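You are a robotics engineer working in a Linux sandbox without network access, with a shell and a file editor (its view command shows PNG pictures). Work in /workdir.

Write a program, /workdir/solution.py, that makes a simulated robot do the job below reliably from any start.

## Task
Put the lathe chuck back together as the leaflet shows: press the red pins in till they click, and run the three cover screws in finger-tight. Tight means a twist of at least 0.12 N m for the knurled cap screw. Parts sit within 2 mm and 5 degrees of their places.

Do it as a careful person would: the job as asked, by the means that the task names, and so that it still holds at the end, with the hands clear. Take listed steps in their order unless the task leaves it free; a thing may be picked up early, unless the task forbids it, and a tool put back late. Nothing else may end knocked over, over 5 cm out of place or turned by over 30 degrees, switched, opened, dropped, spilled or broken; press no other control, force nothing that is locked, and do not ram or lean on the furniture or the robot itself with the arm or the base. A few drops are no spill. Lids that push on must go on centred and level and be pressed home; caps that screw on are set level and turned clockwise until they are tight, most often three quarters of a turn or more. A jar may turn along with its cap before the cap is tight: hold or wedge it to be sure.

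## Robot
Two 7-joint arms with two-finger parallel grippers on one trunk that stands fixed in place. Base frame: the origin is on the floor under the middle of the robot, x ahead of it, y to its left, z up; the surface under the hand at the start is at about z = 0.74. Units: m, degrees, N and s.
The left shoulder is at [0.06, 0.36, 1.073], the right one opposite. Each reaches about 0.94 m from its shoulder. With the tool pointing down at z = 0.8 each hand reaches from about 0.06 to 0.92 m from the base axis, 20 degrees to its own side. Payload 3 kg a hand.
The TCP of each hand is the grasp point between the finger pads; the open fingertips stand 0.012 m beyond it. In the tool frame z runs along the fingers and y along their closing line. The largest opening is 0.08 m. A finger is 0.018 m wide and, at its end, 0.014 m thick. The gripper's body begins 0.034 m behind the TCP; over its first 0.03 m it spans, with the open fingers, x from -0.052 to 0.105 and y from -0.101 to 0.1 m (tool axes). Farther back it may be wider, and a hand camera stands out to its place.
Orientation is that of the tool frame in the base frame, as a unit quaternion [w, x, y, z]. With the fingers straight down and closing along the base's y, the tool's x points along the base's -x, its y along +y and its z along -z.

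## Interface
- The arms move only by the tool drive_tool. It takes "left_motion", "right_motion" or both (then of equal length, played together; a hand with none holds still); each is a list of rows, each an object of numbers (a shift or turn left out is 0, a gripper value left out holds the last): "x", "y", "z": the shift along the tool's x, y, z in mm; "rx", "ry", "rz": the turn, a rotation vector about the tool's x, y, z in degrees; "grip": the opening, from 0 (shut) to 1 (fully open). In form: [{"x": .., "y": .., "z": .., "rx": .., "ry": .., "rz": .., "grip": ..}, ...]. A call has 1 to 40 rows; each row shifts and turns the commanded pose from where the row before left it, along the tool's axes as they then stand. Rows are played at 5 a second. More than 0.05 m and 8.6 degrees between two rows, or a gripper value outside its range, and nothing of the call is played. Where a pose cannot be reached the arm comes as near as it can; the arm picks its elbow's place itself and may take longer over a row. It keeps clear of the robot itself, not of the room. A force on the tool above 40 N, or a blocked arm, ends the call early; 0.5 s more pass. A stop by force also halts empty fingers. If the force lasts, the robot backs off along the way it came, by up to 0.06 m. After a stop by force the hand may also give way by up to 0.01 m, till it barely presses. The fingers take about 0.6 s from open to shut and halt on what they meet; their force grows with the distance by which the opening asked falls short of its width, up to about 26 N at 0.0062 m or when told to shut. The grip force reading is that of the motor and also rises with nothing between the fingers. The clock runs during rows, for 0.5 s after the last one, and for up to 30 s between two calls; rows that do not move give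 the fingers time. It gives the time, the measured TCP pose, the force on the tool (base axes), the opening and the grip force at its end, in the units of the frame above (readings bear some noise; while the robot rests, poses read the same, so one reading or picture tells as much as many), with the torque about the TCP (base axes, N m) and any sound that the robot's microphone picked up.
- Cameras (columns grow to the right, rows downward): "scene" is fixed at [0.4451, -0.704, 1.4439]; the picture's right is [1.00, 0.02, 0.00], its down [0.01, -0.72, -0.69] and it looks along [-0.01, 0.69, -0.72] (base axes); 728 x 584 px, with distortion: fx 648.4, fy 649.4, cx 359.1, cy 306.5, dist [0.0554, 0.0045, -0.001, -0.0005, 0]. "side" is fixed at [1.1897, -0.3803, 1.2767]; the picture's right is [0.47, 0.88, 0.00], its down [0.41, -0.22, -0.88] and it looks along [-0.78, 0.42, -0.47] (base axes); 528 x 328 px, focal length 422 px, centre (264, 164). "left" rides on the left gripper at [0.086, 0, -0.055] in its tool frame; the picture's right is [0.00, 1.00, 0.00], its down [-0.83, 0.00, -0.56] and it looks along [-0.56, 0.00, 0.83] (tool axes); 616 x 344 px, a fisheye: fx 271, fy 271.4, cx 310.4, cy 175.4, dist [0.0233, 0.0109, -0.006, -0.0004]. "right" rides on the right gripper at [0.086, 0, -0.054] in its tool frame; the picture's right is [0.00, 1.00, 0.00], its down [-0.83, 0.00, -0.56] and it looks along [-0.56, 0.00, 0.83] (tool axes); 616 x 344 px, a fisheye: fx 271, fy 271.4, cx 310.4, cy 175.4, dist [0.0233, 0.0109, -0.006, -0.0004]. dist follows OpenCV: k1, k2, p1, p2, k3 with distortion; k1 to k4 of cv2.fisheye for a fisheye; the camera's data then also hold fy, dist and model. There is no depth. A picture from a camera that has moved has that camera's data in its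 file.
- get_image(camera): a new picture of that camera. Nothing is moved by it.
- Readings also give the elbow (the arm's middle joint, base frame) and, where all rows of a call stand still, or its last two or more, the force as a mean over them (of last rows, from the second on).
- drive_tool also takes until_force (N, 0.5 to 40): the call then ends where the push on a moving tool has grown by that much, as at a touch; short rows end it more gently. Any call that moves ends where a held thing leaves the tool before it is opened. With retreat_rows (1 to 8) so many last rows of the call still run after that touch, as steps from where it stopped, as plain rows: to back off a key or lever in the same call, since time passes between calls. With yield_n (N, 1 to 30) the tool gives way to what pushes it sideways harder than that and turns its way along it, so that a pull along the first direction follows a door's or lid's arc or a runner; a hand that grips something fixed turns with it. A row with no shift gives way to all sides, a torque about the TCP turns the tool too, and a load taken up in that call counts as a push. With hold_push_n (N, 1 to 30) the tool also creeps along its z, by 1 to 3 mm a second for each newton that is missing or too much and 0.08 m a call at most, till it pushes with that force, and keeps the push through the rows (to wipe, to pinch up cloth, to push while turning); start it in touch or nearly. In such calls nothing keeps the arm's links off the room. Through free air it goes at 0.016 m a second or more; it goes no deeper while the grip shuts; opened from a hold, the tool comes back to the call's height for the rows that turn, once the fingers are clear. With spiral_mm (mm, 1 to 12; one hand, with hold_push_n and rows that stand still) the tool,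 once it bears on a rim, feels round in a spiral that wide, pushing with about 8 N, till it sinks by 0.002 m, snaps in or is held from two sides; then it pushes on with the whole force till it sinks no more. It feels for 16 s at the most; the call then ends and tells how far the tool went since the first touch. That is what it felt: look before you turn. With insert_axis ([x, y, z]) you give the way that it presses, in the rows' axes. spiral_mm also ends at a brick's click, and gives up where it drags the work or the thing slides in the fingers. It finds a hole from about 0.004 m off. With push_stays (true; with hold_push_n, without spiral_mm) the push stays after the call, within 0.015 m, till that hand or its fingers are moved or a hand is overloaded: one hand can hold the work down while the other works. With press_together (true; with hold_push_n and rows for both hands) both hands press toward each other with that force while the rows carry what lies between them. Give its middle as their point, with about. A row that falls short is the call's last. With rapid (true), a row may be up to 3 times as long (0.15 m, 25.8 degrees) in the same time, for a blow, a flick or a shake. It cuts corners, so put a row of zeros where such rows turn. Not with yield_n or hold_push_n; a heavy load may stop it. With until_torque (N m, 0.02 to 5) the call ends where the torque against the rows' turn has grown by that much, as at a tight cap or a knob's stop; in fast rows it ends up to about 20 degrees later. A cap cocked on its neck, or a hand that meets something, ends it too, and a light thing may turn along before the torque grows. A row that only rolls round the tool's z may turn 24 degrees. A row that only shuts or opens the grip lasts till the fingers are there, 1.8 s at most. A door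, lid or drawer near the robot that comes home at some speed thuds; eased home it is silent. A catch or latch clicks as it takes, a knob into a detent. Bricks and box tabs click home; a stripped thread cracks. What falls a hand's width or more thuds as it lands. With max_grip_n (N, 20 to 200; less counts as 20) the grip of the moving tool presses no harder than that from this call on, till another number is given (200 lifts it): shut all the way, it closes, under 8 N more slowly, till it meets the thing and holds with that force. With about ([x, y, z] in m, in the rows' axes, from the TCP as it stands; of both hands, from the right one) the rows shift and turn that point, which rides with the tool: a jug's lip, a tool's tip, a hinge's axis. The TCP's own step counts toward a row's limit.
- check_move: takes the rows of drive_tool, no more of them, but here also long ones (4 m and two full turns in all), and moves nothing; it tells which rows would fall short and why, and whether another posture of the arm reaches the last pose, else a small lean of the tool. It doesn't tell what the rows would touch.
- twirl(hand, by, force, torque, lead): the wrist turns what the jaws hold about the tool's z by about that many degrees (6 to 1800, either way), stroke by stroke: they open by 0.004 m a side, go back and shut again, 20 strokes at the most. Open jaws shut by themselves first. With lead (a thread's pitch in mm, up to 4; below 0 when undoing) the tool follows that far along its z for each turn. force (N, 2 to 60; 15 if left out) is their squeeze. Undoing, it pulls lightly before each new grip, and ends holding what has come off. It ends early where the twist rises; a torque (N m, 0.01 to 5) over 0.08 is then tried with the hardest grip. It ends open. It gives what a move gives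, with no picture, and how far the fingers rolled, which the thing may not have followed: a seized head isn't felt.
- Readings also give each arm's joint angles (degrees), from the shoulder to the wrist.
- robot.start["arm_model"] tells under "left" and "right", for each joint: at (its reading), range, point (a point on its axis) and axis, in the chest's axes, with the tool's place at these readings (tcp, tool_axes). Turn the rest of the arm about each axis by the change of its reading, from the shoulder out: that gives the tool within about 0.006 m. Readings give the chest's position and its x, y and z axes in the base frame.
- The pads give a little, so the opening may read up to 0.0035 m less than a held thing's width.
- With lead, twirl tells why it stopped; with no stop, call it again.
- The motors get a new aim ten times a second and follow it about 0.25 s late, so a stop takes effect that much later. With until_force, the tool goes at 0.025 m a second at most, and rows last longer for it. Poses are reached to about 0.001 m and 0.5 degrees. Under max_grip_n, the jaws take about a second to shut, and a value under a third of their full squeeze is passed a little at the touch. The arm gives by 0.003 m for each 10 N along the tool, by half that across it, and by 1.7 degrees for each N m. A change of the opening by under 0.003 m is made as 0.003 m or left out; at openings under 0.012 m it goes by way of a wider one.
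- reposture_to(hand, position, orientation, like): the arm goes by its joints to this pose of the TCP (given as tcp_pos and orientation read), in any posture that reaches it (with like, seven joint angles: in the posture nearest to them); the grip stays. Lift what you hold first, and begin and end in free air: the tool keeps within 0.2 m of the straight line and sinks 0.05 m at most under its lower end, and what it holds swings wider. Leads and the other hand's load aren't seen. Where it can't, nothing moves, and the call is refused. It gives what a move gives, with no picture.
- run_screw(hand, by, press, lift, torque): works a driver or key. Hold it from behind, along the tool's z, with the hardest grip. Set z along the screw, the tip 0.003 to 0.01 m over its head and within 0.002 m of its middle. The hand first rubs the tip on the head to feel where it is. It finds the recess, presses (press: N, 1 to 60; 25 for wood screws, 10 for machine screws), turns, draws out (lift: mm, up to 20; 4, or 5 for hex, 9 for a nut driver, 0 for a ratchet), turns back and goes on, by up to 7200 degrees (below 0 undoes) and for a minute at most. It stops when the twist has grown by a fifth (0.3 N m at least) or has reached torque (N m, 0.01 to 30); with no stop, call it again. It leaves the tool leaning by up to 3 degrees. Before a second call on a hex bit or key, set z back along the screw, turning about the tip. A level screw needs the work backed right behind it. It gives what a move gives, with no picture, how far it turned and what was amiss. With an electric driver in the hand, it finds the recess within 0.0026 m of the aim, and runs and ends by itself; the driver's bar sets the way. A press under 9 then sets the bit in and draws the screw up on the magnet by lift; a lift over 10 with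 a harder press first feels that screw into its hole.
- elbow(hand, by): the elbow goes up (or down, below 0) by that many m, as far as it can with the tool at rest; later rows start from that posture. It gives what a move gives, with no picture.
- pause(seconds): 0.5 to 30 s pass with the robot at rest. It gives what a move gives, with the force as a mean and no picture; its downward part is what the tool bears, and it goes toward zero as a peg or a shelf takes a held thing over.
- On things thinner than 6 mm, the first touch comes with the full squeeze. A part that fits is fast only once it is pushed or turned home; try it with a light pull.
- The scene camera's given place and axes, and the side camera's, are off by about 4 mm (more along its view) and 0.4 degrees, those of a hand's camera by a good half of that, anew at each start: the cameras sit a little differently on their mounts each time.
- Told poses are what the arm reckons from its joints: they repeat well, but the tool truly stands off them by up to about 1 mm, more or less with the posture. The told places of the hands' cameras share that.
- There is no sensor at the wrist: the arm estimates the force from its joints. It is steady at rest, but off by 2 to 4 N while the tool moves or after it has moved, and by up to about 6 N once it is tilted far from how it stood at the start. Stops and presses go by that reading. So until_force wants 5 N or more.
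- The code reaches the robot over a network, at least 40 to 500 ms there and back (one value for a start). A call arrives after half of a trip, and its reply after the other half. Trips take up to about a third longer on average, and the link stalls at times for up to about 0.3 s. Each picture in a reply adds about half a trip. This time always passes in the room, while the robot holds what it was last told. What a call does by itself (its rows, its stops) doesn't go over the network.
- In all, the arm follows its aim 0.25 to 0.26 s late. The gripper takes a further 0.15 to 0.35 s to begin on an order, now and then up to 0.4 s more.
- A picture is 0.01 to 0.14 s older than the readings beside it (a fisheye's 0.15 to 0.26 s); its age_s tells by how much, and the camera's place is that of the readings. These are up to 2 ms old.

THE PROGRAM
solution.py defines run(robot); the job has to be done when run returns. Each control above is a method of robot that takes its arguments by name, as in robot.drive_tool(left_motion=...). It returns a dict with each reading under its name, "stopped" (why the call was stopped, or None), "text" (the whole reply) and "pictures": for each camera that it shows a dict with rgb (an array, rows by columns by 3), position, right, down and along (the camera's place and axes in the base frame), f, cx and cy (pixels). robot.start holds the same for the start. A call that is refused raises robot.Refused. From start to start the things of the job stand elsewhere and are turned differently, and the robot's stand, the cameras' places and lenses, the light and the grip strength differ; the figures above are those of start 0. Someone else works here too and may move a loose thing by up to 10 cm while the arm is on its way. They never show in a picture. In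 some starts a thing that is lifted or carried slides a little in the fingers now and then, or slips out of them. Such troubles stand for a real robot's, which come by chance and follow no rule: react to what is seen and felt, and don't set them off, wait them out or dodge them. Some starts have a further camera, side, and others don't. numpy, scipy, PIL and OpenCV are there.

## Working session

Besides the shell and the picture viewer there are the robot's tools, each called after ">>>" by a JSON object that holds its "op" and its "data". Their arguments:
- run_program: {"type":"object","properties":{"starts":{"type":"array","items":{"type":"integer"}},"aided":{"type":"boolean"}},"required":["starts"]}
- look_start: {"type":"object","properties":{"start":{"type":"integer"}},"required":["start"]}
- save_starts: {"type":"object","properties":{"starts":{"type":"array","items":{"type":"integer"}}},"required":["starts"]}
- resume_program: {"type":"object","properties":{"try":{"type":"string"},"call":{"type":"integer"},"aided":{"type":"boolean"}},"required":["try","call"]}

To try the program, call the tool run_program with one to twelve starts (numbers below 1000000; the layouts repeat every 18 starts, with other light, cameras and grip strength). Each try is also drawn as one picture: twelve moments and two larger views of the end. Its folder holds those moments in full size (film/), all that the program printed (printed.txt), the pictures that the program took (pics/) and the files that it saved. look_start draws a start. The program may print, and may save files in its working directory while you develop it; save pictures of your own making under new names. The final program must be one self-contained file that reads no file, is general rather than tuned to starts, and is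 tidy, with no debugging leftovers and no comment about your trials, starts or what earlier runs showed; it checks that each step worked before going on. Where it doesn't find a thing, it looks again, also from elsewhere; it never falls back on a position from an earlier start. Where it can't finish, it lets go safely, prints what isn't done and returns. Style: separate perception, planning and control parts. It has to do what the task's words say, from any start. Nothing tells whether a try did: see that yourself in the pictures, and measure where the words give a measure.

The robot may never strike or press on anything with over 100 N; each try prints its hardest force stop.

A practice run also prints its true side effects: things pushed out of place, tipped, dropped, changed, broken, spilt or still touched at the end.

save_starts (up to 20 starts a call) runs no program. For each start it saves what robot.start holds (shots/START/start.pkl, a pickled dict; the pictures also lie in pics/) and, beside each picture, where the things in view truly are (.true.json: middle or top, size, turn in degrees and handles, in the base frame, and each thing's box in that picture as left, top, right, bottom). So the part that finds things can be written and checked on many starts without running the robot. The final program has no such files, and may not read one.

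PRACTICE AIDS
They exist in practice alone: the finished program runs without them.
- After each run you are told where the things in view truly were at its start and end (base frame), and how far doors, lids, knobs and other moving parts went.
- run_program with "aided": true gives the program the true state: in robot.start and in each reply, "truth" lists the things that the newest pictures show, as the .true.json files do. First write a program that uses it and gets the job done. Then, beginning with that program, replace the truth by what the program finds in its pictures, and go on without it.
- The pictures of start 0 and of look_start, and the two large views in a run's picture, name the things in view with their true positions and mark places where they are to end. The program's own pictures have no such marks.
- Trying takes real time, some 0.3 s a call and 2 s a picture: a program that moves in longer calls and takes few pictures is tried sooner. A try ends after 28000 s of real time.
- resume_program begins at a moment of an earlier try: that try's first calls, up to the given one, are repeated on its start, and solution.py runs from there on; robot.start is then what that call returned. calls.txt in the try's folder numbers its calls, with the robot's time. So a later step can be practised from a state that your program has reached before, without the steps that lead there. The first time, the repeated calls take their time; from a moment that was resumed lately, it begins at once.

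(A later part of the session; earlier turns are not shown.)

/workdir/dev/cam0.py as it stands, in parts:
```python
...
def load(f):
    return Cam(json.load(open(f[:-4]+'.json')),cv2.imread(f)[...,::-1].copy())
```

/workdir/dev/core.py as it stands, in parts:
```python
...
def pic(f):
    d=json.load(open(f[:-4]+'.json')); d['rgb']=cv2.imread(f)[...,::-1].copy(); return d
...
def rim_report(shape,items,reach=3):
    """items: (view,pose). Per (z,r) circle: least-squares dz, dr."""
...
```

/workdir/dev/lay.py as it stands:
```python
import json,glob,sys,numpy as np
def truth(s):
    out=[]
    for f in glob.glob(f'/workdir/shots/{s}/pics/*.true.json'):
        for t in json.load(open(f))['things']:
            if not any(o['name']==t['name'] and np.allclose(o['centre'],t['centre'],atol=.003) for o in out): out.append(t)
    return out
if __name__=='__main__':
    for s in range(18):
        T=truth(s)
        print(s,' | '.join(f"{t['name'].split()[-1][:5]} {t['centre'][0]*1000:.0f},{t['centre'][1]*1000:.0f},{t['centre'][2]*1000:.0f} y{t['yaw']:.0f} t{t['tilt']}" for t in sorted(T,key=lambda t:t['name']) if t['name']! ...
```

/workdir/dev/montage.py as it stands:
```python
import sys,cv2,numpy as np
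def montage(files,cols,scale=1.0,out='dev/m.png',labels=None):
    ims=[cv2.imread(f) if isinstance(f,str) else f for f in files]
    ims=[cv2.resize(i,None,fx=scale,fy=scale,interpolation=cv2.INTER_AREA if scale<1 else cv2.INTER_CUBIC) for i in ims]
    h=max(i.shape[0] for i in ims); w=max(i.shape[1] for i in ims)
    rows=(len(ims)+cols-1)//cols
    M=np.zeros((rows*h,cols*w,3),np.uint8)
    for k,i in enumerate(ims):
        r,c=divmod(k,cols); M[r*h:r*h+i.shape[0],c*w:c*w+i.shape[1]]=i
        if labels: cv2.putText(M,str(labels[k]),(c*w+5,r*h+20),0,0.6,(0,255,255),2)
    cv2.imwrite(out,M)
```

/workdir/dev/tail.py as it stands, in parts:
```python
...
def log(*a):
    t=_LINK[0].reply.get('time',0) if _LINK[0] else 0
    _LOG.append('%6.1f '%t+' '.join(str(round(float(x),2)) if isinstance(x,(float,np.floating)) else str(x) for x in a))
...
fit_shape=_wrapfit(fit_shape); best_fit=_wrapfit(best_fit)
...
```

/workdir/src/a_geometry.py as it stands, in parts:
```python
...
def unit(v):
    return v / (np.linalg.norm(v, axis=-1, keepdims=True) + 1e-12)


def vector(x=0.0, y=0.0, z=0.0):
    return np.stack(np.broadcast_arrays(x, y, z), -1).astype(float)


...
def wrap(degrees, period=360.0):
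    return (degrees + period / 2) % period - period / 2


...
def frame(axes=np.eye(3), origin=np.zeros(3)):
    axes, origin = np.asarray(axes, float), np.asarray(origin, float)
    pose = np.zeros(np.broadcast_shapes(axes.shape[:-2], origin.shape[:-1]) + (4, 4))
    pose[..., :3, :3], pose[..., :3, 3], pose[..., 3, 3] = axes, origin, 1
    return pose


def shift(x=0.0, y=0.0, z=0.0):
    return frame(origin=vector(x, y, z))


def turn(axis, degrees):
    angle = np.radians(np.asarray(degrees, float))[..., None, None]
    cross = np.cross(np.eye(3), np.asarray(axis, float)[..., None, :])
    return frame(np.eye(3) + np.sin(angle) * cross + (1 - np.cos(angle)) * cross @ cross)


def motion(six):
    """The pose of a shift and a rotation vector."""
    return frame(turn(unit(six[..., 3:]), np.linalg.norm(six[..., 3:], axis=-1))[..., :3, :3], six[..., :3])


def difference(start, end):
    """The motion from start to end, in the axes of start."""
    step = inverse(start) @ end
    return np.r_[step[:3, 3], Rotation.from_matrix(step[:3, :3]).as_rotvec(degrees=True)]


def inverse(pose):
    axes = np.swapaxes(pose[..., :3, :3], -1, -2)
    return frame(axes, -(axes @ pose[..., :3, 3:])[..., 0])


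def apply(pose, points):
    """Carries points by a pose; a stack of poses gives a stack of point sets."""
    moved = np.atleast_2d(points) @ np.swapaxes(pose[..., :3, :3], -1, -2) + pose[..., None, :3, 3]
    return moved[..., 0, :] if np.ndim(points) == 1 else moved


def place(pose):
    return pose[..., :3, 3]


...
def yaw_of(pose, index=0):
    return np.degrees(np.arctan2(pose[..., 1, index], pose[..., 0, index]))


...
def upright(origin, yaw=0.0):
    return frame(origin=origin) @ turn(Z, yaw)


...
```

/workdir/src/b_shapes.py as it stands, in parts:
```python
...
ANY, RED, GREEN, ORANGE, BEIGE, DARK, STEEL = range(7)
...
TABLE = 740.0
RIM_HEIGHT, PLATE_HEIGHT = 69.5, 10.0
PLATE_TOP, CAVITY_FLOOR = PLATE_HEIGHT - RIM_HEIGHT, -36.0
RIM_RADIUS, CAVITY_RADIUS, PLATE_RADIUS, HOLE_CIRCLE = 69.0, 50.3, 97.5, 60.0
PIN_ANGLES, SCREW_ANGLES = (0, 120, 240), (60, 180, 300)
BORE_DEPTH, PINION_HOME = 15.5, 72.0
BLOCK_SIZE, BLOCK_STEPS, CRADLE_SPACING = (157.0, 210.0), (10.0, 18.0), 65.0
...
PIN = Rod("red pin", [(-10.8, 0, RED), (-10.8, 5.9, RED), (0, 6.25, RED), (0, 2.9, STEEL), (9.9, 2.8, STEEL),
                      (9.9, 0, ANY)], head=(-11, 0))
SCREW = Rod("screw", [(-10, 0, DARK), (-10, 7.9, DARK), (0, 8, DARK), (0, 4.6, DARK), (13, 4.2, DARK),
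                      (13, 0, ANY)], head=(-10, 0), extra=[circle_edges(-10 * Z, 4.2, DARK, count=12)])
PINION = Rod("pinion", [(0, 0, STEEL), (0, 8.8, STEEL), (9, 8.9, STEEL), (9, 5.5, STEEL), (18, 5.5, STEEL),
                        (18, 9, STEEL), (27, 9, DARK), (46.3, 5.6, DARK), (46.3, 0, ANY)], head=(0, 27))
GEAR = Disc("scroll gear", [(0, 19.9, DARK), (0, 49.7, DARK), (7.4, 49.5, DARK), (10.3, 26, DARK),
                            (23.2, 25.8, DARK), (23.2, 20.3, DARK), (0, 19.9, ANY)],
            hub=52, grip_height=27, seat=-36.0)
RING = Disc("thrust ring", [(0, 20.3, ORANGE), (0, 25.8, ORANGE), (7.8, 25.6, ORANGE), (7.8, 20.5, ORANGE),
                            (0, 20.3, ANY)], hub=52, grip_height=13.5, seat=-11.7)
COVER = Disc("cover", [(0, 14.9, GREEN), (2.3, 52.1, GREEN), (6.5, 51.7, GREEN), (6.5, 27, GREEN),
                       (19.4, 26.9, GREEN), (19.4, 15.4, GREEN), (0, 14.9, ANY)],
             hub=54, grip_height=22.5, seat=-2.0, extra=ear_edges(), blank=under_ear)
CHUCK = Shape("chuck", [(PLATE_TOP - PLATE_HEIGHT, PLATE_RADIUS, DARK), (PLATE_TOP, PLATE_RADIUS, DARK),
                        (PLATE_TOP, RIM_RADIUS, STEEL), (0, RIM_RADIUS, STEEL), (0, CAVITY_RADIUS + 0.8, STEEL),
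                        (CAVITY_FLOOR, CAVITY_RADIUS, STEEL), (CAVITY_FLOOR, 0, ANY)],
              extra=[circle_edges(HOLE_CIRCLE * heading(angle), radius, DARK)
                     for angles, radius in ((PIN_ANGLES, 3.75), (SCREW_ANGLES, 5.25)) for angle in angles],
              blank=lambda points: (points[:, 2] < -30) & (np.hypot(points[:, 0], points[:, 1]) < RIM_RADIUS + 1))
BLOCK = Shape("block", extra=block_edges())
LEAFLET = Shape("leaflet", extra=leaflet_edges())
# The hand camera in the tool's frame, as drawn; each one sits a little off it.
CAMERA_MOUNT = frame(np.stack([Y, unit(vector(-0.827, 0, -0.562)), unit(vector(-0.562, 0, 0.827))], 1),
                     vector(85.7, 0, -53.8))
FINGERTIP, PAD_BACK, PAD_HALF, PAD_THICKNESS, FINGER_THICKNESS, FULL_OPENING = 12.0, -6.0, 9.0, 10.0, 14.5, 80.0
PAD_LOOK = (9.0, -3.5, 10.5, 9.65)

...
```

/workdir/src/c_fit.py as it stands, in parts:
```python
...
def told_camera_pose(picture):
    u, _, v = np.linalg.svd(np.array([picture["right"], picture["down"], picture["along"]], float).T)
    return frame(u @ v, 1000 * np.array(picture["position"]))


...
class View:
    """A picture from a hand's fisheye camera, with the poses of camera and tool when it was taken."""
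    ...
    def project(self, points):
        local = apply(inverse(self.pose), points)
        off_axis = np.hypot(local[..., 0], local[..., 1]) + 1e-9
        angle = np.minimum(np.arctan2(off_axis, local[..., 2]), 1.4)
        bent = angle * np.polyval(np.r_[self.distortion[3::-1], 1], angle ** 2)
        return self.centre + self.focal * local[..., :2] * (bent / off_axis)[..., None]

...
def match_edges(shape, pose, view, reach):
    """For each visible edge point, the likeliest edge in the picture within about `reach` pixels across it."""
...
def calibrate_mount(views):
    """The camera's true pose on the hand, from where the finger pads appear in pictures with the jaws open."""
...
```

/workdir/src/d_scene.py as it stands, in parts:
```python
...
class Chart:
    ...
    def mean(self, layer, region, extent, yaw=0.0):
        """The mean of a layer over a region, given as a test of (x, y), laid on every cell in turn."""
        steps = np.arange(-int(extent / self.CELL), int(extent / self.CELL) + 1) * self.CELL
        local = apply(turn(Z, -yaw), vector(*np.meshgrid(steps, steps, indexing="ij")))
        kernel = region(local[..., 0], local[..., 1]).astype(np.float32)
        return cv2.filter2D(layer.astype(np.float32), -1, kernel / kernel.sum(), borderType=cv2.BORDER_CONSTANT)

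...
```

>>> {"op": "run_program", "data": {"starts": [5,6,9,16,8,11]}}

```text
start 5: the program ran to its end; ended at 203 s after 119 calls; force stops 0; side effects: none; picture: runs/015_start5/film.png
truly, at the start (base frame, m): scroll gear middle [0.325, 0.02, 0.752], turned -155.0 degrees; thrust ring middle [0.442, 0.186, 0.744], turned -177.0 degrees; back cover middle [0.476, 0.33, 0.75], turned -179.0 degrees; pinion middle [0.427, -0.3, 0.761], turned -85.0 degrees; pinion middle [0.432, -0.365, 0.761], turned -85.0 degrees; pinion middle [0.438, -0.429, 0.761], turned -85.0 degrees; retaining pin middle [0.551, -0.171, 0.746], turned -47.0 degrees; knurled cap screw middle [0.313, -0.33, 0.748], turned -13.0 degrees; retaining pin middle [0.307, -0.119, 0.746], turned -26.0 degrees; knurled cap screw middle [0.589, -0.398, 0.747], turned 28.0 degrees; retaining pin middle [0.353, -0.13, 0.746], turned 165.0 degrees; knurled cap screw middle [0.675, -0.242, 0.748], turned 79.0 degrees; parts block middle [0.476, -0.361, 0.749], turned -85.0 degrees; leaflet middle [0.707, 0.027, 0.873], turned -82.0 degrees
truly, at the end (base frame, m): scroll gear middle [0.325, 0.02, 0.752], turned -155.0 degrees; thrust ring middle [0.442, 0.186, 0.744], turned -177.0 degrees; back cover middle [0.476, 0.33, 0.75], turned -179.0 degrees; pinion middle [0.427, -0.3, 0.761], turned -85.0 degrees; pinion middle [0.432, -0.365, 0.761], turned -85.0 degrees; pinion middle [0.438, -0.429, 0.761], turned -85.0 degrees; retaining pin middle [0.551, -0.171, 0.746], turned -47.0 degrees; knurled cap screw middle [0.313, -0.33, 0.748], turned -13.0 degrees; retaining pin middle [0.307, -0.119, 0.746], turned -26.0 degrees; knurled cap screw middle [0.589, -0.398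, 0.747], turned 28.0 degrees; retaining pin middle [0.353, -0.13, 0.746], turned 165.0 degrees; knurled cap screw middle [0.675, -0.242, 0.748], turned 79.0 degrees; parts block middle [0.476, -0.361, 0.749], turned -85.0 degrees
cpu 15 calls 119 pics 40

start 6: the program ran to its end; ended at 230 s after 123 calls; force stops 0; side effects: none; picture: runs/015_start6/film.png
truly, at the start (base frame, m): scroll gear middle [0.678, 0.209, 0.752], turned 56.0 degrees; thrust ring middle [0.487, 0.232, 0.744], turned -150.0 degrees; back cover middle [0.663, 0.407, 0.75], turned 126.0 degrees; pinion middle [0.618, -0.155, 0.761], turned -92.0 degrees; pinion middle [0.616, -0.22, 0.761], turned -92.0 degrees; pinion middle [0.614, -0.285, 0.761], turned -92.0 degrees; retaining pin middle [0.457, 0.046, 0.746], turned -95.0 degrees; knurled cap screw middle [0.741, 0.016, 0.748], turned -176.0 degrees; retaining pin middle [0.521, -0.179, 0.746], turned 140.0 degrees; knurled cap screw middle [0.878, -0.325, 0.748], turned 141.0 degrees; retaining pin middle [0.771, -0.073, 0.746], turned -10.0 degrees; knurled cap screw middle [0.7, -0.079, 0.748], turned 57.0 degrees; parts block middle [0.66, -0.222, 0.749], turned -92.0 degrees; leaflet middle [0.906, -0.01, 0.873], turned -88.0 degrees
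truly, at the end (base frame, m): scroll gear middle [0.678, 0.209, 0.752], turned 56.0 degrees; thrust ring middle [0.487, 0.232, 0.744], turned -150.0 degrees; back cover middle [0.663, 0.407, 0.75], turned 126.0 degrees; pinion middle [0.618, -0.155, 0.761], turned -92.0 degrees; pinion middle [0.616, -0.22, 0.761], turned -92.0 degrees; pinion middle [0.614, -0.285, 0.761], turned -92.0 degrees; retaining pin middle [0.457, 0.046, 0.746], turned -95.0 degrees; knurled cap screw middle [0.741, 0.016, 0.748], turned -176.0 degrees; retaining pin middle [0.521, -0.179, 0.746], turned 140.0 degrees; knurled cap screw middle [0.878, -0.325, 0.748], turned 141.0 degrees; retaining pin middle [0.771, -0.073, 0.746], turned -10.0 degrees; knurled cap screw middle [0.7, -0.079, 0.748], turned 57.0 degrees
cpu 16 calls 123 pics 40

start 9: the program ran to its end; ended at 186 s after 117 calls; force stops 0; side effects: none; picture: runs/015_start9/film.png
truly, at the start (base frame, m): scroll gear middle [0.505, 0.285, 0.752], turned 5.0 degrees; thrust ring middle [0.371, 0.107, 0.744], turned -154.0 degrees; back cover middle [0.513, 0.478, 0.75], turned -128.0 degrees; pinion middle [0.436, -0.087, 0.761], turned -102.0 degrees; pinion middle [0.422, -0.151, 0.761], turned -102.0 degrees; pinion middle [0.409, -0.214, 0.761], turned -102.0 degrees; retaining pin middle [0.639, 0.129, 0.746], turned -59.0 degrees; knurled cap screw middle [0.741, -0.158, 0.748], turned -25.0 degrees; retaining pin middle [0.398, 0.037, 0.746], turned -154.0 degrees; knurled cap screw middle [0.397, -0.032, 0.751], turned 134.0 degrees; retaining pin middle [0.798, -0.153, 0.746], turned 82.0 degrees; knurled cap screw middle [0.476, -0.051, 0.752], turned 0.0 degrees; leaflet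 middle [0.786, 0.207, 0.873], turned -90.0 degrees; parts block middle [0.465, -0.16, 0.749], turned -102.0 degrees
truly, at the end (base frame, m): scroll gear middle [0.505, 0.285, 0.752], turned 5.0 degrees; thrust ring middle [0.371, 0.107, 0.744], turned -154.0 degrees; back cover middle [0.513, 0.478, 0.75], turned -128.0 degrees; pinion middle [0.436, -0.087, 0.761], turned -102.0 degrees; pinion middle [0.422, -0.151, 0.761], turned -102.0 degrees; pinion middle [0.409, -0.214, 0.761], turned -102.0 degrees; retaining pin middle [0.639, 0.129, 0.746], turned -59.0 degrees; knurled cap screw middle [0.741, -0.158, 0.748], turned -25.0 degrees; retaining pin middle [0.398, 0.037, 0.746], turned -154.0 degrees; knurled cap screw middle [0.397, -0.032, 0.751], turned 134.0 degrees; retaining pin middle [0.798, -0.153, 0.746], turned 82.0 degrees; knurled cap screw middle [0.476, -0.051, 0.752], turned 0.0 degrees; parts block middle [0.465, -0.16, 0.749], turned -102.0 degrees
cpu 15 calls 117 pics 38

start 16: the program ran to its end; ended at 199 s after 115 calls; force stops 0; side effects: none; picture: runs/015_start16/film.png
truly, at the start (base frame, m): scroll gear middle [0.374, 0.214, 0.752], turned 164.0 degrees; thrust ring middle [0.44, 0.075, 0.744], turned 129.0 degrees; back cover middle [0.539, 0.408, 0.75], turned 23.0 degrees; pinion middle [0.503, -0.294, 0.761], turned -88.0 degrees; pinion middle [0.505, -0.359, 0.761], turned -88.0 degrees; pinion middle [0.507, -0.424, 0.761], turned -88.0 degrees; retaining pin middle [0.599, -0.062, 0.756], turned -70.0 degrees; knurled cap screw middle [0.75, -0.371, 0.748], turned -104.0 degrees; retaining pin middle [0.513, -0.468, 0.751], turned -129.0 degrees; knurled cap screw middle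 [0.647, -0.179, 0.748], turned 47.0 degrees; retaining pin middle [0.361, -0.279, 0.746], turned -71.0 degrees; knurled cap screw middle [0.341, -0.344, 0.748], turned 5.0 degrees; parts block middle [0.549, -0.358, 0.749], turned -88.0 degrees; leaflet middle [0.821, -0.074, 0.873], turned -94.0 degrees
truly, at the end (base frame, m): scroll gear middle [0.374, 0.214, 0.752], turned 164.0 degrees; thrust ring middle [0.44, 0.075, 0.744], turned 129.0 degrees; back cover middle [0.539, 0.408, 0.75], turned 23.0 degrees; pinion middle [0.503, -0.294, 0.761], turned -88.0 degrees; pinion middle [0.505, -0.359, 0.761], turned -88.0 degrees; pinion middle [0.507, -0.424, 0.761], turned -88.0 degrees; retaining pin middle [0.599, -0.062, 0.756], turned -70.0 degrees; knurled cap screw middle [0.75, -0.371, 0.748], turned -104.0 degrees; retaining pin middle [0.513, -0.468, 0.751], turned -129.0 degrees; knurled cap screw middle [0.647, -0.179, 0.748], turned 47.0 degrees; retaining pin middle [0.42, -0.266, 0.746], turned -146.0 degrees; knurled cap screw middle [0.341, -0.344, 0.748], turned 5.0 degrees; parts block middle [0.549, -0.358, 0.749], turned -88.0 degrees
cpu 15 calls 115 pics 40

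start 8: the program ran to its end; ended at 169 s after 113 calls; force stops 0; side effects: none; picture: runs/015_start8/film.png
truly, at the start (base frame, m): scroll gear middle [0.487, 0.28, 0.752], turned 111.0 degrees; thrust ring middle [0.293, 0.288, 0.744], turned -18.0 degrees; back cover middle [0.396, 0.47, 0.75], turned -69.0 degrees; pinion middle [0.42, -0.122, 0.761], turned -90.0 degrees; pinion middle [0.421, -0.187, 0.761], turned -90.0 degrees; pinion middle [0.421, -0.252, 0.761], turned -90.0 degrees; retaining pin middle [0.327, 0.023, 0.746], turned -71.0 degrees; knurled cap screw middle [0.593, -0.115, 0.748], turned -149.0 degrees; retaining pin middle [0.584, -0.071, 0.746], turned 150.0 degrees; knurled cap screw middle [0.47, -0.033, 0.748], turned -127.0 degrees; retaining pin middle [0.333, 0.116, 0.746], turned -140.0 degrees; knurled cap screw middle [0.618, -0.194, 0.748], turned 91.0 degrees; parts block middle [0.464, -0.187, 0.749], turned -90.0 degrees; leaflet middle [0.767, 0.171, 0.873], turned -89.0 degrees; lid middle [1.035, -0.21, 1.065], turned 90.0 degrees; cutting fluid bottle middle [1.035, -0.21, 0.961], turned 90.0 degrees
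truly, at the end (base frame, m): scroll gear middle [0.487, 0.28, 0.752], turned 111.0 degrees; thrust ring middle [0.293, 0.288, 0.744], turned -18.0 degrees; back cover middle [0.396, 0.47, 0.75], turned -69.0 degrees; pinion middle [0.42, -0.122, 0.761], turned -90.0 degrees; pinion middle [0.421, -0.187, 0.761], turned -90.0 degrees; pinion middle [0.421, -0.252, 0.761], turned -90.0 degrees; retaining pin middle [0.327, 0.023, 0.746], turned -71.0 degrees; knurled cap screw middle [0.593, -0.115, 0.748], turned -149.0 degrees; retaining pin middle [0.584, -0.071, 0.746], turned 150.0 degrees; knurled cap screw middle [0.47, -0.033, 0.748], turned -127.0 degrees; retaining pin middle [0.333, 0.116, 0.746], turned -140.0 degrees; knurled cap screw middle [0.618, -0.194, 0.748], turned 91.0 degrees; parts block middle [0.464, -0.187, 0.749], turned -90.0 degrees
cpu 14 calls 113 pics 40

start 11: the program ran to its end; ended at 187 s after 119 calls; force stops 0; side effects: none; picture: runs/015_start11/film.png
truly, at the start (base frame, m): scroll gear middle [0.439, 0.219, 0.752], turned 175.0 degrees; thrust ring middle [0.611, 0.138, 0.744], turned 11.0 degrees; back cover middle [0.546, 0.434, 0.75], turned 170.0 degrees; pinion middle [0.446, -0.172, 0.761], turned -90.0 degrees; pinion middle [0.446, -0.237, 0.761], turned -90.0 degrees; pinion middle [0.445, -0.302, 0.761], turned -90.0 degrees; retaining pin middle [0.64, -0.131, 0.746], turned -104.0 degrees; knurled cap screw middle [0.37, -0.067, 0.748], turned 21.0 degrees; retaining pin middle [0.474, -0.343, 0.756], turned -129.0 degrees; knurled cap screw middle [0.681, -0.199, 0.748], turned -174.0 degrees; retaining pin middle [0.339, -0.18, 0.746], turned 157.0 degrees; knurled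 cap screw middle [0.504, -0.421, 0.748], turned -177.0 degrees; parts block middle [0.489, -0.237, 0.749], turned -90.0 degrees; leaflet middle [0.782, 0.117, 0.873], turned -97.0 degrees
truly, at the end (base frame, m): scroll gear middle [0.439, 0.219, 0.752], turned 175.0 degrees; thrust ring middle [0.611, 0.138, 0.744], turned 11.0 degrees; back cover middle [0.546, 0.434, 0.75], turned 170.0 degrees; pinion middle [0.446, -0.172, 0.761], turned -90.0 degrees; pinion middle [0.446, -0.237, 0.761], turned -90.0 degrees; pinion middle [0.445, -0.302, 0.761], turned -90.0 degrees; retaining pin middle [0.64, -0.131, 0.746], turned -104.0 degrees; knurled cap screw middle [0.37, -0.067, 0.748], turned 21.0 degrees; retaining pin middle [0.474, -0.343, 0.756], turned -129.0 degrees; knurled cap screw middle [0.681, -0.199, 0.748], turned -174.0 degrees; retaining pin middle [0.339, -0.18, 0.746], turned 157.0 degrees; knurled cap screw middle [0.504, -0.421, 0.748], turned -177.0 degrees; parts block middle [0.489, -0.237, 0.749], turned -90.0 degrees
cpu 15 calls 119 pics 40
```

```bash
cd /workdir && grep -v '^ *[0-9.]* *#' runs/015_start5/log.txt | cut -c1-190 | head -40; sed -n 1,30p runs/015_start5/log.txt | cut -c1-200
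```

```text
   8.5 FIT0 pads pics [5, 7] at [ 86.77  -0.45 -54.19] axis [-0.56 -0.    0.83] score 0.78  
   8.5 mount [ 84.63   0.45 -53.41]
  19.1 FIT1 pads pics [10, 12] at [ 85.68  -0.54 -55.03] axis [-0.56 -0.    0.83] score 0.77  
  19.1 mount [ 85.72   0.54 -52.58]
  19.1 FIT2 leaflet pics [5, 7, 10, 12] at [705.51  26.66 741.54] axis [0. 0. 1.] score 0.47  
  19.1 FIT3 chuck pics [5, 7, 10, 12] at [468.62 -50.4  808.29] axis [0. 0. 1.] score 0.54  
  19.1 FIT4 chuck pics [5, 7, 10, 12] at [468.62 -50.39 808.28] axis [0. 0. 1.] score 0.54  
  19.1 FIT5 block pics [5, 7, 10, 12] at [ 473.89 -361.88  739.13] axis [-0. -0.  1.] score 0.6  
  19.1 FIT6 scroll gear pics [5, 7, 10, 12] at [323.73  19.36 740.52] axis [0.01 0.   1.  ] score 0.5  
  19.1 FIT7 thrust ring pics [5, 7, 10, 12] at [440.28 185.02 739.2 ] axis [-0.    0.01  1.  ] score 0.61  
  19.1 FIT8 cover pics [5, 7, 10, 12] at [474.48 321.98 736.58] axis [-0.01 -0.01  1.  ] score 0.39  
  32.3 FIT9 chuck pics [16] at [469.15 -49.94 809.  ] axis [0. 0. 1.] score 0.48 moved [ 0.12 -0.69  0.72  0.   -0.    0.04]
  35.2 FIT10 chuck pics [19] at [468.9  -50.11 808.9 ] axis [0. 0. 1.] score 0.56 moved [ 0.11 -0.38  0.61  0.   -0.   -0.01]
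  39.8 FIT11 chuck pics [22] at [470.19 -50.62 809.1 ] axis [0. 0. 1.] score 0.5 moved [-0.98 -1.24  0.82 -0.    0.    0.12]
  43.8 FIT12 chuck pics [25] at [470.74 -50.34 809.05] axis [0. 0. 1.] score 0.49 moved [-1.02 -1.87  0.77 -0.    0.    0.09]
  47.0 FIT13 chuck pics [28] at [470.96 -49.55 809.03] axis [0. 0. 1.] score 0.45 moved [-0.44 -2.45  0.74 -0.    0.    0.11]
  61.9 TOUCH [416.8 -80.2 822.2] [-0.2 -0.8 -1.5]
  63.5 TOUCH [416.8 -80.2 822.2] [-1.2 -1.4 -0.4]
 150.4 FIT14 chuck pics [87] at [469.13 -50.01 809.04] axis [0. 0. 1.] score 0.51 moved [ 0.08 -0.64  0.75  0.   -0.   -0.01]
 153.1 FIT15 chuck pics [90] at [468.97 -50.22 809.14] axis [0. 0. 1.] score 0.56 moved [-0.03 -0.39  0.86  0.   -0.   -0.04]
 157.7 FIT16 chuck pics [93] at [469.93 -48.82 809.27] axis [0. 0. 1.] score 0.42 moved [ 0.71 -1.92  0.98 -0.   -0.   -0.01]
 162.3 FIT17 chuck pics [96] at [470.7  -49.44 809.09] axis [0. 0. 1.] score 0.44 moved [-0.22 -2.28  0.8   0.   -0.    0.12]
 165.6 FIT18 chuck pics [99] at [470.7  -49.35 809.3 ] axis [0. 0. 1.] score 0.43 moved [-0.14 -2.32  1.02  0.   -0.   -0.05]
 182.0 TOUCH [416.6 -20.1 822.3] [1.5 1.4 2.5]
 183.7 TOUCH [416.5 -19.8 822.3] [1.3 1.2 2. ]
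   1.1  #1 l m2 [ 408.5   39.2 1077.8] F [ 0.1  0.4 -0.1] w 80.0 j7 41  
   2.2  #2 r m2 [ 405.9 -413.9 1080.6] F [-0.1  0.   0.2] w 80.0 j7 -8  
   3.5  #3 r J [ 399.9 -470.6 1049.7] F [-0.1 -0.2 -2.5] w 80.0 [ -8 -33 -10 154  -6  59 -13]  
   5.4  #4 l J [ 482.6  200.3 1059.7] F [ 1.2  0.7 -0.5] w 80.0 [ 12  -4   5 123   7  80  16]  
   8.5  #6 l J [ 722.   330.1 1059.3] F [0.3 0.2 0.6] w 80.0 [  3  38  -1  63   2 100   2]  
   8.5 FIT0 pads pics [5, 7] at [ 86.77  -0.45 -54.19] axis [-0.56 -0.    0.83] score 0.78  
   8.5 mount [ 84.63   0.45 -53.41]
  12.6  #8 l J [ 400.1  470.1 1049.9] F [1.9 0.1 0.4] w 80.0 [ -7 -34 -10 154  -7  59 -12]  
  15.3  #9 r J [ 482.2 -200.9 1060. ] F [ 0.5 -0.2 -1.2] w 80.0 [  8  -5  10 123   7  80  15]  
  19.1  #11 r J [ 722.2 -329.7 1059.9] F [ 0.7  0.4 -1.1] w 80.0 [  0  38   3  62  -1 100   3]  
  19.1 FIT1 pads pics [10, 12] at [ 85.68  -0.54 -55.03] axis [-0.56 -0.    0.83] score 0.77  
  19.1 mount [ 85.72   0.54 -52.58]
  19.1 FIT2 leaflet pics [5, 7, 10, 12] at [705.51  26.66 741.54] axis [0. 0. 1.] score 0.47  
  19.1 FIT3 chuck pics [5, 7, 10, 12] at [468.62 -50.4  808.29] axis [0. 0. 1.] score 0.54  
  19.1 FIT4 chuck pics [5, 7, 10, 12] at [468.62 -50.39 808.28] axis [0. 0. 1.] score 0.54  
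  19.1 FIT5 block pics [5, 7, 10, 12] at [ 473.89 -361.88  739.13] axis [-0. -0.  1.] score 0.6  
  19.1 FIT6 scroll gear pics [5, 7, 10, 12] at [323.73  19.36 740.52] axis [0.01 0.   1.  ] score 0.5  
  19.1 FIT7 thrust ring pics [5, 7, 10, 12] at [440.28 185.02 739.2 ] axis [-0.    0.01  1.  ] score 0.61  
  19.1 FIT8 cover pics [5, 7, 10, 12] at [474.48 321.98 736.58] axis [-0.01 -0.01  1.  ] score 0.39  
  29.2  #13 r J [467.8 -50.5 990.5] F [-0.3  1.4 -0.8] w 80.0 [ 22   0  16 132   0  49  37]  
  31.1  #14 r m6 [469.7 -50.6 882.6] F [ 0.  -0.6 -1.3] w 80.0 j7 41  
  32.3  #15 r m2 [468.9 -49.8 884.1] F [ 0.1 -0.9 -1.4] w 80.0 j7 40  
  32.3 FIT9 chuck pics [16] at [469.15 -49.94 809.  ] axis [0. 0. 1.] score 0.48 moved [ 0.12 -0.69  0.72  0.   -0.    0.04]
  34.1  #17 r J [468.6 -50.6 938.8] F [ 0.4  0.6 -3.2] w 80.0 [ 21   5  16 134  -2  41  39]  
  35.2  #18 r m2 [468.4 -50.5 937.6] F [ 0.2  0.7 -3.1] w 80.0 j7 38  
  35.2 FIT10 chuck pics [19] at [468.9  -50.11 808.9 ] axis [0. 0. 1.] score 0.56 moved [ 0.11 -0.38  0.61  0.   -0.   -0.01]
  38.7  #20 r J [468.7 -50.6 883.1] F [ 0.8  1.2 -1.2] w 80.0 [ 19  12  18 135  -7  33 -48]  
  39.8  #21 r m2 [468.7 -50.6 883.3] F [ 0.9  1.2 -1.2] w 80.0 j7 -48  
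  39.8 FIT11 chuck pics [22] at [470.19 -50.62 809.1 ] axis [0. 0. 1.] score 0.5 moved [-0.98 -1.24  0.82 -0.    0.    0.12]
  42.6  #23 r J [468.7 -50.  883.1] F [-0.3 -0.3 -1.6] w 80.0 [  19   12   18  135   -7   34 -108]  
```

```bash
cd /workdir && cat >> dev/core.py <<'E'
class Run:
    def __init__(s,d):
        s.d=glob.glob(f'/workdir/runs/{d}*')[0] if not d.startswith('/') else d; s.rec=pickle.load(open(s.d+'/rec.pkl','rb'))
        s.files=[f for f in sorted(glob.glob(s.d+'/pics/*.png'),key=lambda f:int(f.split('/')[-1].split('_')[0])) if not f.split('/')[-1].startswith('000')]
        s.start=int(s.d.split('start')[-1].split('_')[0])
    def side(s,i): return 'left' if 'left' in s.files[i].split('/')[-1] else 'right'
    def view(s,i,mount=None,tool=None,opening='rec'):
        r=s.rec['views'][i]; v=View(pic(s.files[i]),r['tool'] if tool is None else tool,s.mount(s.side(i)) if mount is None else mount,r['opening'] if opening=='rec' else opening); v.file=s.files[i]; return v
    def mount(s,side):
        return [m for f in s.rec['fits'] if f['shape']!='pads' for i,t,m,o in f['views'] if s.side(i)==side][-1]
    def fit(s,k):
        f=s.rec['fits'][k]; return SHAPES[f['shape']],[s.view(i,m,t,o) for i,t,m,o in f['views']],f
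SHAPES={sh.name:sh for sh in (PIN,SCREW,PINION,GEAR,RING,COVER,CHUCK,BLOCK,LEAFLET)}
E
cat > dev/t5.py <<'E'
from core import *
for s in (5,6,8,9,11,16):
    R=Run(f'015_start{s}'); print('start',s)
    for side in ('right','left'):
        M=[]
        for i,r in enumerate(R.rec['views']):
            if R.side(i)==side:
                t=r['told']; M.append(difference(CAMERA_MOUNT,inverse(r['tool'])@told_camera_pose(dict(right=t[0],down=t[1],along=t[2],position=t[3]))))
        M=np.array(M); c=[f for f in R.rec['fits'] if f['shape']=='chuck' and len(f['views'])==1 and R.side(f['views'][0][0])==side]
        print(' ',side,'told sd',M.std(0),'cal',place(R.mount(side))-place(CAMERA_MOUNT),[round(f['score'],2) for f in R.rec['fits'] if f['shape']=='pads' and R.side(f['views'][0][0])==side])
        m=np.round(place(c[0]['pose'])/[10,50,1e9])*[10,50,0]+[0,0,809.5]
        print('    ',' '.join('%d:%s'%(yaw_of(f['views'][0][1]),place(f['pose'])-m) for f in c))
    print('    ',[l.split('TOUCH')[1].split(']')[0].split()[-1] for l in open(R.d+'/log.txt') if 'TOUCH' in l])
E
python dev/t5.py
```

```text
start 5
  right told sd [1.28 0.7  0.52 0.07 0.07 0.09] cal [0.02 0.54 1.22] [0.77]
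     -179:[-0.85  0.06 -0.5 ] 179:[-1.1  -0.11 -0.6 ] -89:[ 0.19 -0.62 -0.4 ] -30:[ 0.74 -0.34 -0.45] 0:[ 0.96  0.45 -0.47]
  left told sd [0.43 0.36 0.25 0.04 0.07 0.05] cal [-1.07  0.45  0.39] [0.78]
     -179:[-0.87 -0.01 -0.46] 179:[-1.03 -0.22 -0.36] 90:[-0.07  1.18 -0.23] 0:[ 0.7   0.56 -0.41] 30:[ 0.7   0.65 -0.2 ]
     ['822.2', '822.2', '822.3', '822.3']
start 6
  right told sd [0.69 0.61 0.33 0.06 0.06 0.07] cal [ 0.04 -2.85  0.16] [0.71]
     179:[-1.18 -0.33  0.35] 179:[-1.62 -0.18  0.26] -90:[-0.16 -0.51  0.05] -30:[ 0.77 -0.22  0.15] 0:[0.77 0.38 0.22]
  left told sd [0.22 0.25 0.22 0.06 0.05 0.06] cal [ 0.46  1.57 -0.43] [0.78]
     179:[-1.19 -0.27 -0.59] 179:[-1.22 -0.53 -0.5 ] 89:[-0.08  1.16 -0.24] 0:[ 1.07  0.34 -0.44] 30:[ 0.57  0.66 -0.4 ]
     ['822.3', '822.3', '822.2', '822.2']
start 8
  right told sd [1.09 0.6  0.49 0.06 0.06 0.06] cal [ 0.54  0.85 -3.26] [0.75]
     -179:[-1.1  -0.29 -0.62] 179:[-1.41 -0.35 -0.64] -90:[-0.04 -1.02 -0.7 ] -30:[ 1.05 -0.52 -0.48] 0:[ 1.47  0.14 -0.38]
  left told sd [0.42 0.4  0.33 0.07 0.07 0.05] cal [-3.27  0.6   5.44] [0.76]
     -179:[-0.8   0.61 -0.52] 179:[-1.25  0.51 -0.46] 89:[-0.03  1.18 -0.44] 0:[ 0.74  0.66 -0.53] 29:[ 0.5  1.2 -0.4]
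     ['821.9', '822.', '822.3', '822.3']
start 9
  right told sd [1.12 0.56 0.44 0.06 0.08 0.06] cal [-1.39  0.98  1.76] [0.71]
     -179:[-1.61  0.25 -0.17] 179:[-1.64 -0.48 -0.74] -90:[-0.55 -0.53 -0.28] -30:[ 0.36  0.06 -0.46] 0:[ 0.5   0.65 -0.57]
  left told sd [0.29 0.53 0.24 0.06 0.06 0.06] cal [-2.83  1.17  1.7 ] [0.79]
     179:[-1.2  -0.34 -0.33] 180:[-1.34 -0.21 -0.52] 90:[-0.33  1.12 -0.15] 0:[ 0.69  0.07 -0.48] 29:[ 0.88  0.73 -0.5 ]
     ['822.2', '822.2', '822.6', '822.5']
start 11
  right told sd [0.67 0.63 0.44 0.05 0.06 0.07] cal [-1.02 -1.19 -0.25] [0.77]
     -179:[-0.34  0.63  0.66] -179:[-0.47  0.6   0.46] -90:[ 0.47 -0.16  0.45] -30:[1.14 0.43 0.29] 0:[0.97 0.67 0.2 ]
  left told sd [0.44 0.32 0.33 0.07 0.09 0.1 ] cal [-1.06 -0.38  0.52] [0.79]
     180:[-1.1  -0.83 -0.69] 180:[-1.39 -0.67 -0.73] 90:[-0.36  0.81 -0.66] 0:[ 0.39 -0.03 -0.79] 30:[ 0.54  0.36 -0.69]
     ['823.2', '823.2', '822.2', '822.1']
start 16
  right told sd [1.14 0.91 0.5  0.08 0.1  0.07] cal [ 0.38  2.35 -1.04] [0.78]
     180:[-0.09  0.02 -0.05] 180:[-0.18  0.13 -0.16] -90:[ 0.42 -0.78  0.17] -29:[ 1.07 -0.53  0.02] 0:[ 1.34 -0.09  0.08]
  left told sd [0.4  0.51 0.25 0.09 0.08 0.16] cal [-0.7  -0.41 -1.67] [0.76]
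     179:[-1.05  0.04 -0.03] 179:[-1.56 -0.06 -0.02] 90:[-0.09  1.54 -0.03] 0:[ 1.47  0.34 -0.03] 29:[ 1.13  0.85 -0.3 ]
     ['822.7', '822.7', '822.2', '822.2']
```

```bash
cd /workdir && cat > dev/t5.py <<'E'
from core import *
R=Run('015_start5'); L={int(l.split('#')[1].split()[0]):l for l in open(R.d+'/log.txt') if '#' in l}
for i,r in enumerate(R.rec['views'][:24]):
    t=r['told']; cam=told_camera_pose(dict(right=t[0],down=t[1],along=t[2],position=t[3]))
    d=difference(r['tool'],cam@inverse(CAMERA_MOUNT))
    print(R.side(i)[0],r['call'],d,L[r['call']-1].split('F')[0][12:].strip(),'yaw %d'%yaw_of(r['tool']), json.load(open(R.files[i][:-4]+'.json')).get('age_s'))
print(json.load(open(R.files[3][:-4]+'.json')))
E
python dev/t5.py
```

```text
l 5 [ 0.23  0.    0.33 -0.13 -0.07 -0.03] J [ 482.6  200.3 1059.7] yaw 179 0.239
l 7 [ 0.32  0.02 -0.04  0.03  0.05 -0.02] J [ 722.   330.1 1059.3] yaw 179 0.217
r 10 [-0.   -1.77  0.08 -0.01  0.01 -0.05] J [ 482.2 -200.9 1060. ] yaw -179 0.192
r 12 [ 0.02 -1.47  0.06 -0.02  0.12  0.01] r J [ 722.2 -329.7 1059.9] yaw -179 0.208
r 16 [ 0.35 -1.66  0.16 -0.02  0.04 -0.07] r m2 [468.9 -49.8 884.1] yaw -179 0.187
r 19 [ 0.24 -1.67 -0.03  0.01  0.05 -0.01] r m2 [468.4 -50.5 937.6] yaw 179 0.206
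r 22 [ 1.51  0.43 -0.15 -0.13 -0.02 -0.03] r m2 [468.7 -50.6 883.3] yaw -89 0.184
r 25 [ 0.48  1.51 -0.16 -0.04 -0.12 -0.11] r m2 [468.5 -51.  883.4] yaw -30 0.186
r 28 [-0.39  1.7  -0.05  0.06 -0.1  -0.02] r m2 [468.6 -50.3 883.3] yaw 0 0.204
r 33 [-0.01 -1.5   0.02 -0.03 -0.   -0.1 ] r m2 [416.8 -80.4 848.6] yaw 179 0.209
r 39 [ 0.91 -1.06  0.29 -0.28  0.08  0.19] r J [305.7   7.8 857.3] yaw -149 0.2
r 41 [ 0.95  1.14 -0.33  0.07 -0.1   0.13] r J [335.    1.7 856.7] yaw -59 0.189
r 43 [ 1.4  -0.44  0.24 -0.12 -0.04  0.05] r J [ 440.5 -422.8  823.8] yaw -119 0.204
r 45 [-0.7  -1.56  0.13  0.03  0.02 -0.07] r J [ 441.4 -434.2  823.5] yaw 149 0.177
r 47 [-0.77 -1.49 -0.05 -0.04  0.17 -0.09] r J [ 436.2 -369.7  823.2] yaw 149 0.2
r 49 [ 1.28 -0.31 -0.15 -0.03 -0.07  0.03] r J [ 435.1 -359.5  823.3] yaw -120 0.203
r 51 [ 1.73 -0.92 -0.16 -0.03 -0.07 -0.03] r J [ 429.4 -294.   823.2] yaw -120 0.203
r 53 [-0.39 -1.41 -0.03  0.06  0.03 -0.09] r J [ 431.5 -304.9  823. ] yaw 149 0.2
r 55 [-0.83 -1.26 -0.12  0.03  0.03 -0.05] r J [ 550.9 -174.2  810. ] yaw 150 0.201
r 58 [ 0.47  1.43  0.08  0.07 -0.09 -0.04] r m2 [ 539.1 -165.9  810.3] yaw -30 0.199
r 62 [-1.43  1.18  0.05  0.09 -0.03 -0.09] r m4 [ 293.8 -120.3  810. ] yaw 29 0.194
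r 64 [ 0.94  0.93 -0.12 -0.07 -0.05 -0.1 ] r J [ 297.4 -111.1  810.2] yaw -60 0.204
r 66 [ 1.06 -0.47  0.18 -0.05  0.03 -0.08] r J [ 361.7 -126.9  809.7] yaw -120 0.197
r 69 [-0.33  1.62 -0.3   0.11 -0.02 -0.08] r m4 [ 350.1 -132.5  810.3] yaw 0 0.177
{'position': [0.6604, -0.3316, 1.14], 'right': [-0.0033, 1.0, 0.0029], 'down': [0.9705, 0.0025, 0.2408], 'along': [0.2408, 0.0035, -0.9705], 'f': 271.0, 'cx': 310.4, 'cy': 175.4, 'fy': 271.4, 'dist': [0.0233, 0.0109, -0.006, -0.0004], 'model': 'fisheye', 'age_s': 0.208}
```

```bash
cd /workdir && cat > dev/t6.py <<'E'
from core import *
from scipy.optimize import least_squares
G=[]
for s in (5,6,8,9,11,16):
    R=Run(f'015_start{s}'); tz=[float(l.split('TOUCH')[1].split(']')[0].split()[-1]) for l in open(R.d+'/log.txt') if 'TOUCH' in l]
    for side,t in (('right',tz[0]),('left',tz[2])):
        c=[k for k,f in enumerate(R.rec['fits']) if f['shape']=='chuck' and len(f['views'])==1 and R.side(f['views'][0][0])==side]
        M=[]
        for k in c:
            sh,V,f=R.fit(k); m=match_edges(sh,f['pose'],V[0],1.5); top=(m.point[:,2]>-.1)
            M.append((V[0],V[0].mount.copy(),m.point[top],m.pixel[top],m.normal[top],m.weight[top]))
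        p=np.mean([place(R.rec['fits'][k]['pose']) for k in c],0); p[2]=t-12.2
        G.append((upright(p,yaw_of(f['pose'])),M))
def res(x,free):
    d=np.zeros(8); d[free]=x[:len(free)]; out=[]
    for g,(po,M) in enumerate(G):
        q=x[len(free)+3*g:][:3]; P=shift(q[0],q[1])@po@turn(Z,q[2])
        for v,mt,pt,px,n,w in M:
            v.mount=shift(*d[:3])@mt@motion(np.r_[0,0,0,d[3:6]])
            r=np.hypot(pt[:,0],pt[:,1]); p2=pt+unit(pt*[1,1,0])*((np.abs(r-69)<.01)*d[6]+(np.abs(r-51.1)<.01)*d[7])[:,None]
            out.append(((v.project(apply(P,p2))-px)*n).sum(1)*np.sqrt(w))
    return np.concatenate(out)
for free in ([],[0,1,2],[0,1,2,3],[0,1,2,3,4,5],[0,1,2,3,4,5,6,7]):
    r=least_squares(res,np.zeros(len(free)+3*len(G)),args=(free,),loss='soft_l1',f_scale=.4); print(free,r.x[:len(free)],round(r.cost,1),np.sqrt((r.fun**2).mean()).round(3))
for g,(po,M) in enumerate(G): print(place(po)[:2]+r.x[8+3*g:][:2],wrap(yaw_of(po)+r.x[8+3*g+2],120).round(2),end=' ')
E
python dev/t6.py
```

```text
[] [] 2509.3 0.858
[0, 1, 2] [-0.94  0.16 -1.09] 658.6 0.353
[0, 1, 2, 3] [-0.5   0.15 -0.74 -0.18] 648.0 0.349
[0, 1, 2, 3, 4, 5] [-0.5  -0.71 -0.74 -0.18  0.31 -0.3 ] 645.0 0.348
[0, 1, 2, 3, 4, 5, 6, 7] [-0.46 -0.82 -1.06 -0.15  0.35 -0.34  0.32 -0.41] 559.4 0.325
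[470.01 -49.77] 0.54 [470.01 -49.82] 0.46 [619.81  50.26] 0.63 [619.96  50.01] 0.38 [470.01  99.96] 0.37 [469.97 100.62] 0.46 [519.51 100.4 ] 0.47 [519.88 100.04] 0.31 [470.44  50.73] 0.64 [469.75  49.66] 0.41 [520.52 -49.93] 0.47 [520.15 -49.75] 0.45 
```

```bash
cd /workdir && sed -i 's/^for free in .*/for free in ([0,1,2,3,6,7],):/; /^for g,(po,M) in enumerate(G): print/d' dev/t6.py && python dev/t6.py && python - <<'E'
p='src/b_shapes.py'; s=open(p).read()
s=s.replace("PAD_LOOK = (9.0, -3.5, 10.5, 9.65)","PAD_LOOK = (8.4, -4.8, 9.25, 9.65)")
s=s.replace('''CAMERA_MOUNT = frame(np.stack([Y, unit(vector(-0.827, 0, -0.562)), unit(vector(-0.562, 0, 0.827))], 1),
                     vector(85.7, 0, -53.8))''','''CAMERA_MOUNT = shift(85.7, 0, -54.3) @ turn(Y, -34.35) @ turn(Z, 90)''')
s=s.replace("RIM_HEIGHT, PLATE_HEIGHT = 69.5, 10.0","RIM_HEIGHT, PLATE_HEIGHT = 70.0, 10.0")
s=s.replace("RIM_RADIUS, CAVITY_RADIUS, PLATE_RADIUS, HOLE_CIRCLE = 69.0, 50.3, 97.5, 60.0","RIM_RADIUS, CAVITY_RADIUS, PLATE_RADIUS, HOLE_CIRCLE = 69.3, 50.6, 97.5, 60.0")
s=s.replace("(0, CAVITY_RADIUS + 0.8, STEEL)","(0, CAVITY_RADIUS, STEEL)")
s=s.replace("BORE_DEPTH, PINION_HOME = 15.5, 72.0","BORE_DEPTH, PINION_HOME = 16.0, 72.0").replace("seat=-11.7","seat=-12.0")
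open(p,'w').write(s)
p='dev/core.py'; s=open(p).read()
s=s.replace('''        return [m for f in s.rec['fits'] if f['shape']!='pads' for i,t,m,o in f['views'] if s.side(i)==side][-1]''','''        if side not in s.m: s.m[side]=calibrate_mount([s.view(i,CAMERA_MOUNT) for i in range(len(s.rec['views'])) if s.side(i)==side][:2] if 0 else [s.view(i,CAMERA_MOUNT) for i in [i for i in range(len(s.rec['views'])) if s.side(i)==side][:2]]).pose
        return s.m[side]''').replace("s.start=int(","s.m={}; s.start=int(").replace("[s.view(i,CAMERA_MOUNT) for i in range(len(s.rec['views'])) if s.side(i)==side][:2] if 0 else ","")
open(p,'w').write(s)
E
cat > dev/t5.py <<'E'
from core import *
print(CAMERA_MOUNT[:3])
IT=[]
for s in (5,6,8,9,11,16):
    R=Run(f'015_start{s}')
    for side in ('right','left'):
        c=[f for f in R.rec['fits'] if f['shape']=='chuck' and len(f['views'])==1 and R.side(f['views'][0][0])==side]
        m=np.round(place(c[0]['pose'])/[10,50,1e9])*[10,50,0]+[0,0,810]; o=[]
        for f in c:
            v=R.view(f['views'][0][0]); g=fit_shape(CHUCK,[v],f['pose'],(3,3,3,.01,.01,2)); o.append('%d:%s'%(yaw_of(v.tool),np.round(place(g.pose)-m,1))); IT.append((v,g.pose))
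        print(s,side[0],' '.join(o),wrap(yaw_of(g.pose),120).round(2))
rim_report(CHUCK,IT)
E
python dev/t5.py
```

```text
[0, 1, 2, 3, 6, 7] [-0.45  0.16 -1.05 -0.15  0.32 -0.41] 562.9 0.326
[[  0.    -0.83  -0.56  85.7 ]
 [  1.     0.     0.     0.  ]
 [  0.    -0.56   0.83 -54.3 ]]
5 r -179:[0.1 0.1 0.1] 179:[-0.  -0.1 -0.2] -89:[0.2 0.2 0.2] -30:[-0.1  0.2 -0. ] 0:[0.2 0.4 0.2] 0.12
5 l -179:[0.1 0.  0. ] 179:[ 0.1 -0.2  0. ] 90:[-0.   0.4  0.3] 0:[-0.   0.5  0.3] 30:[0.  0.2 0.4] -0.11
6 r 179:[-0.2 -0.4  0.7] 179:[-0.4 -0.2  0.2] -90:[-0.1  0.4  0.1] -30:[-0.   0.3  0.3] 0:[0.  0.4 0.8] 0.22
6 l 179:[-0.3 -0.2 -0.1] 179:[-0.1 -0.5 -0.3] 89:[0.  0.4 0.3] 0:[0.3 0.3 0.2] 30:[-0.   0.3  0.3] -0.17
8 r -179:[-0.1 -0.4 -0.1] 179:[-0.3 -0.4 -0.3] -90:[-0.  -0.3 -0. ] -30:[ 0.4 -0.   0. ] 0:[0.7 0.2 0.2] -0.15
8 l -179:[ 0.2  0.6 -0. ] 179:[-0.1  0.5 -0.2] 89:[0.  0.5 0.2] 0:[0.  0.6 0.2] 29:[0.  0.9 0.4] -0.05
9 r -179:[-0.6  0.2  0.3] 179:[-0.5 -0.4 -0.4] -90:[-0.5  0.4  0.1] -30:[-0.3  0.6 -0.2] 0:[-0.3  0.7 -0. ] 0.03
9 l 179:[-0.2 -0.3  0.2] 180:[-0.2 -0.2 -0.1] 90:[-0.3  0.3  0.5] 0:[-0.1  0.1  0.2] 29:[0.3 0.3 0.2] -0.25
11 r -179:[0.6 0.6 1.3] -179:[0.6 0.6 1. ] -90:[0.4 0.6 1.1] -30:[0.4 0.9 0.8] 0:[0.2 0.7 0.9] 0.22
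11 l 180:[-0.1 -0.8 -0.1] 180:[-0.2 -0.7 -0.2] 90:[-0.3 -0.  -0. ] 0:[-0.4 -0.1 -0.1] 30:[-0.1 -0.1  0.1] -0.01
16 r 180:[ 0.8 -0.   0.6] 180:[1.  0.1 0.3] -90:[0.4 0.1 0.7] -29:[0.3 0.  0.5] 0:[ 0.6 -0.1  0.7] 0.05
16 l 179:[0.  0.1 0.3] 179:[-0.3 -0.1  0.1] 90:[-0.1  0.6  0.3] 0:[0.7 0.3 0.5] 29:[0.7 0.5 0.4] 0.2
   chuck (-60.0, 97.5) -> [-61.07  98.  ] n 1877 w 0.13
   chuck (0.0, 50.6) -> [-0.94 50.59] n 4320 w 0.08
   chuck (0.0, 69.3) -> [ 0.   69.32] n 4320 w 0.25
```

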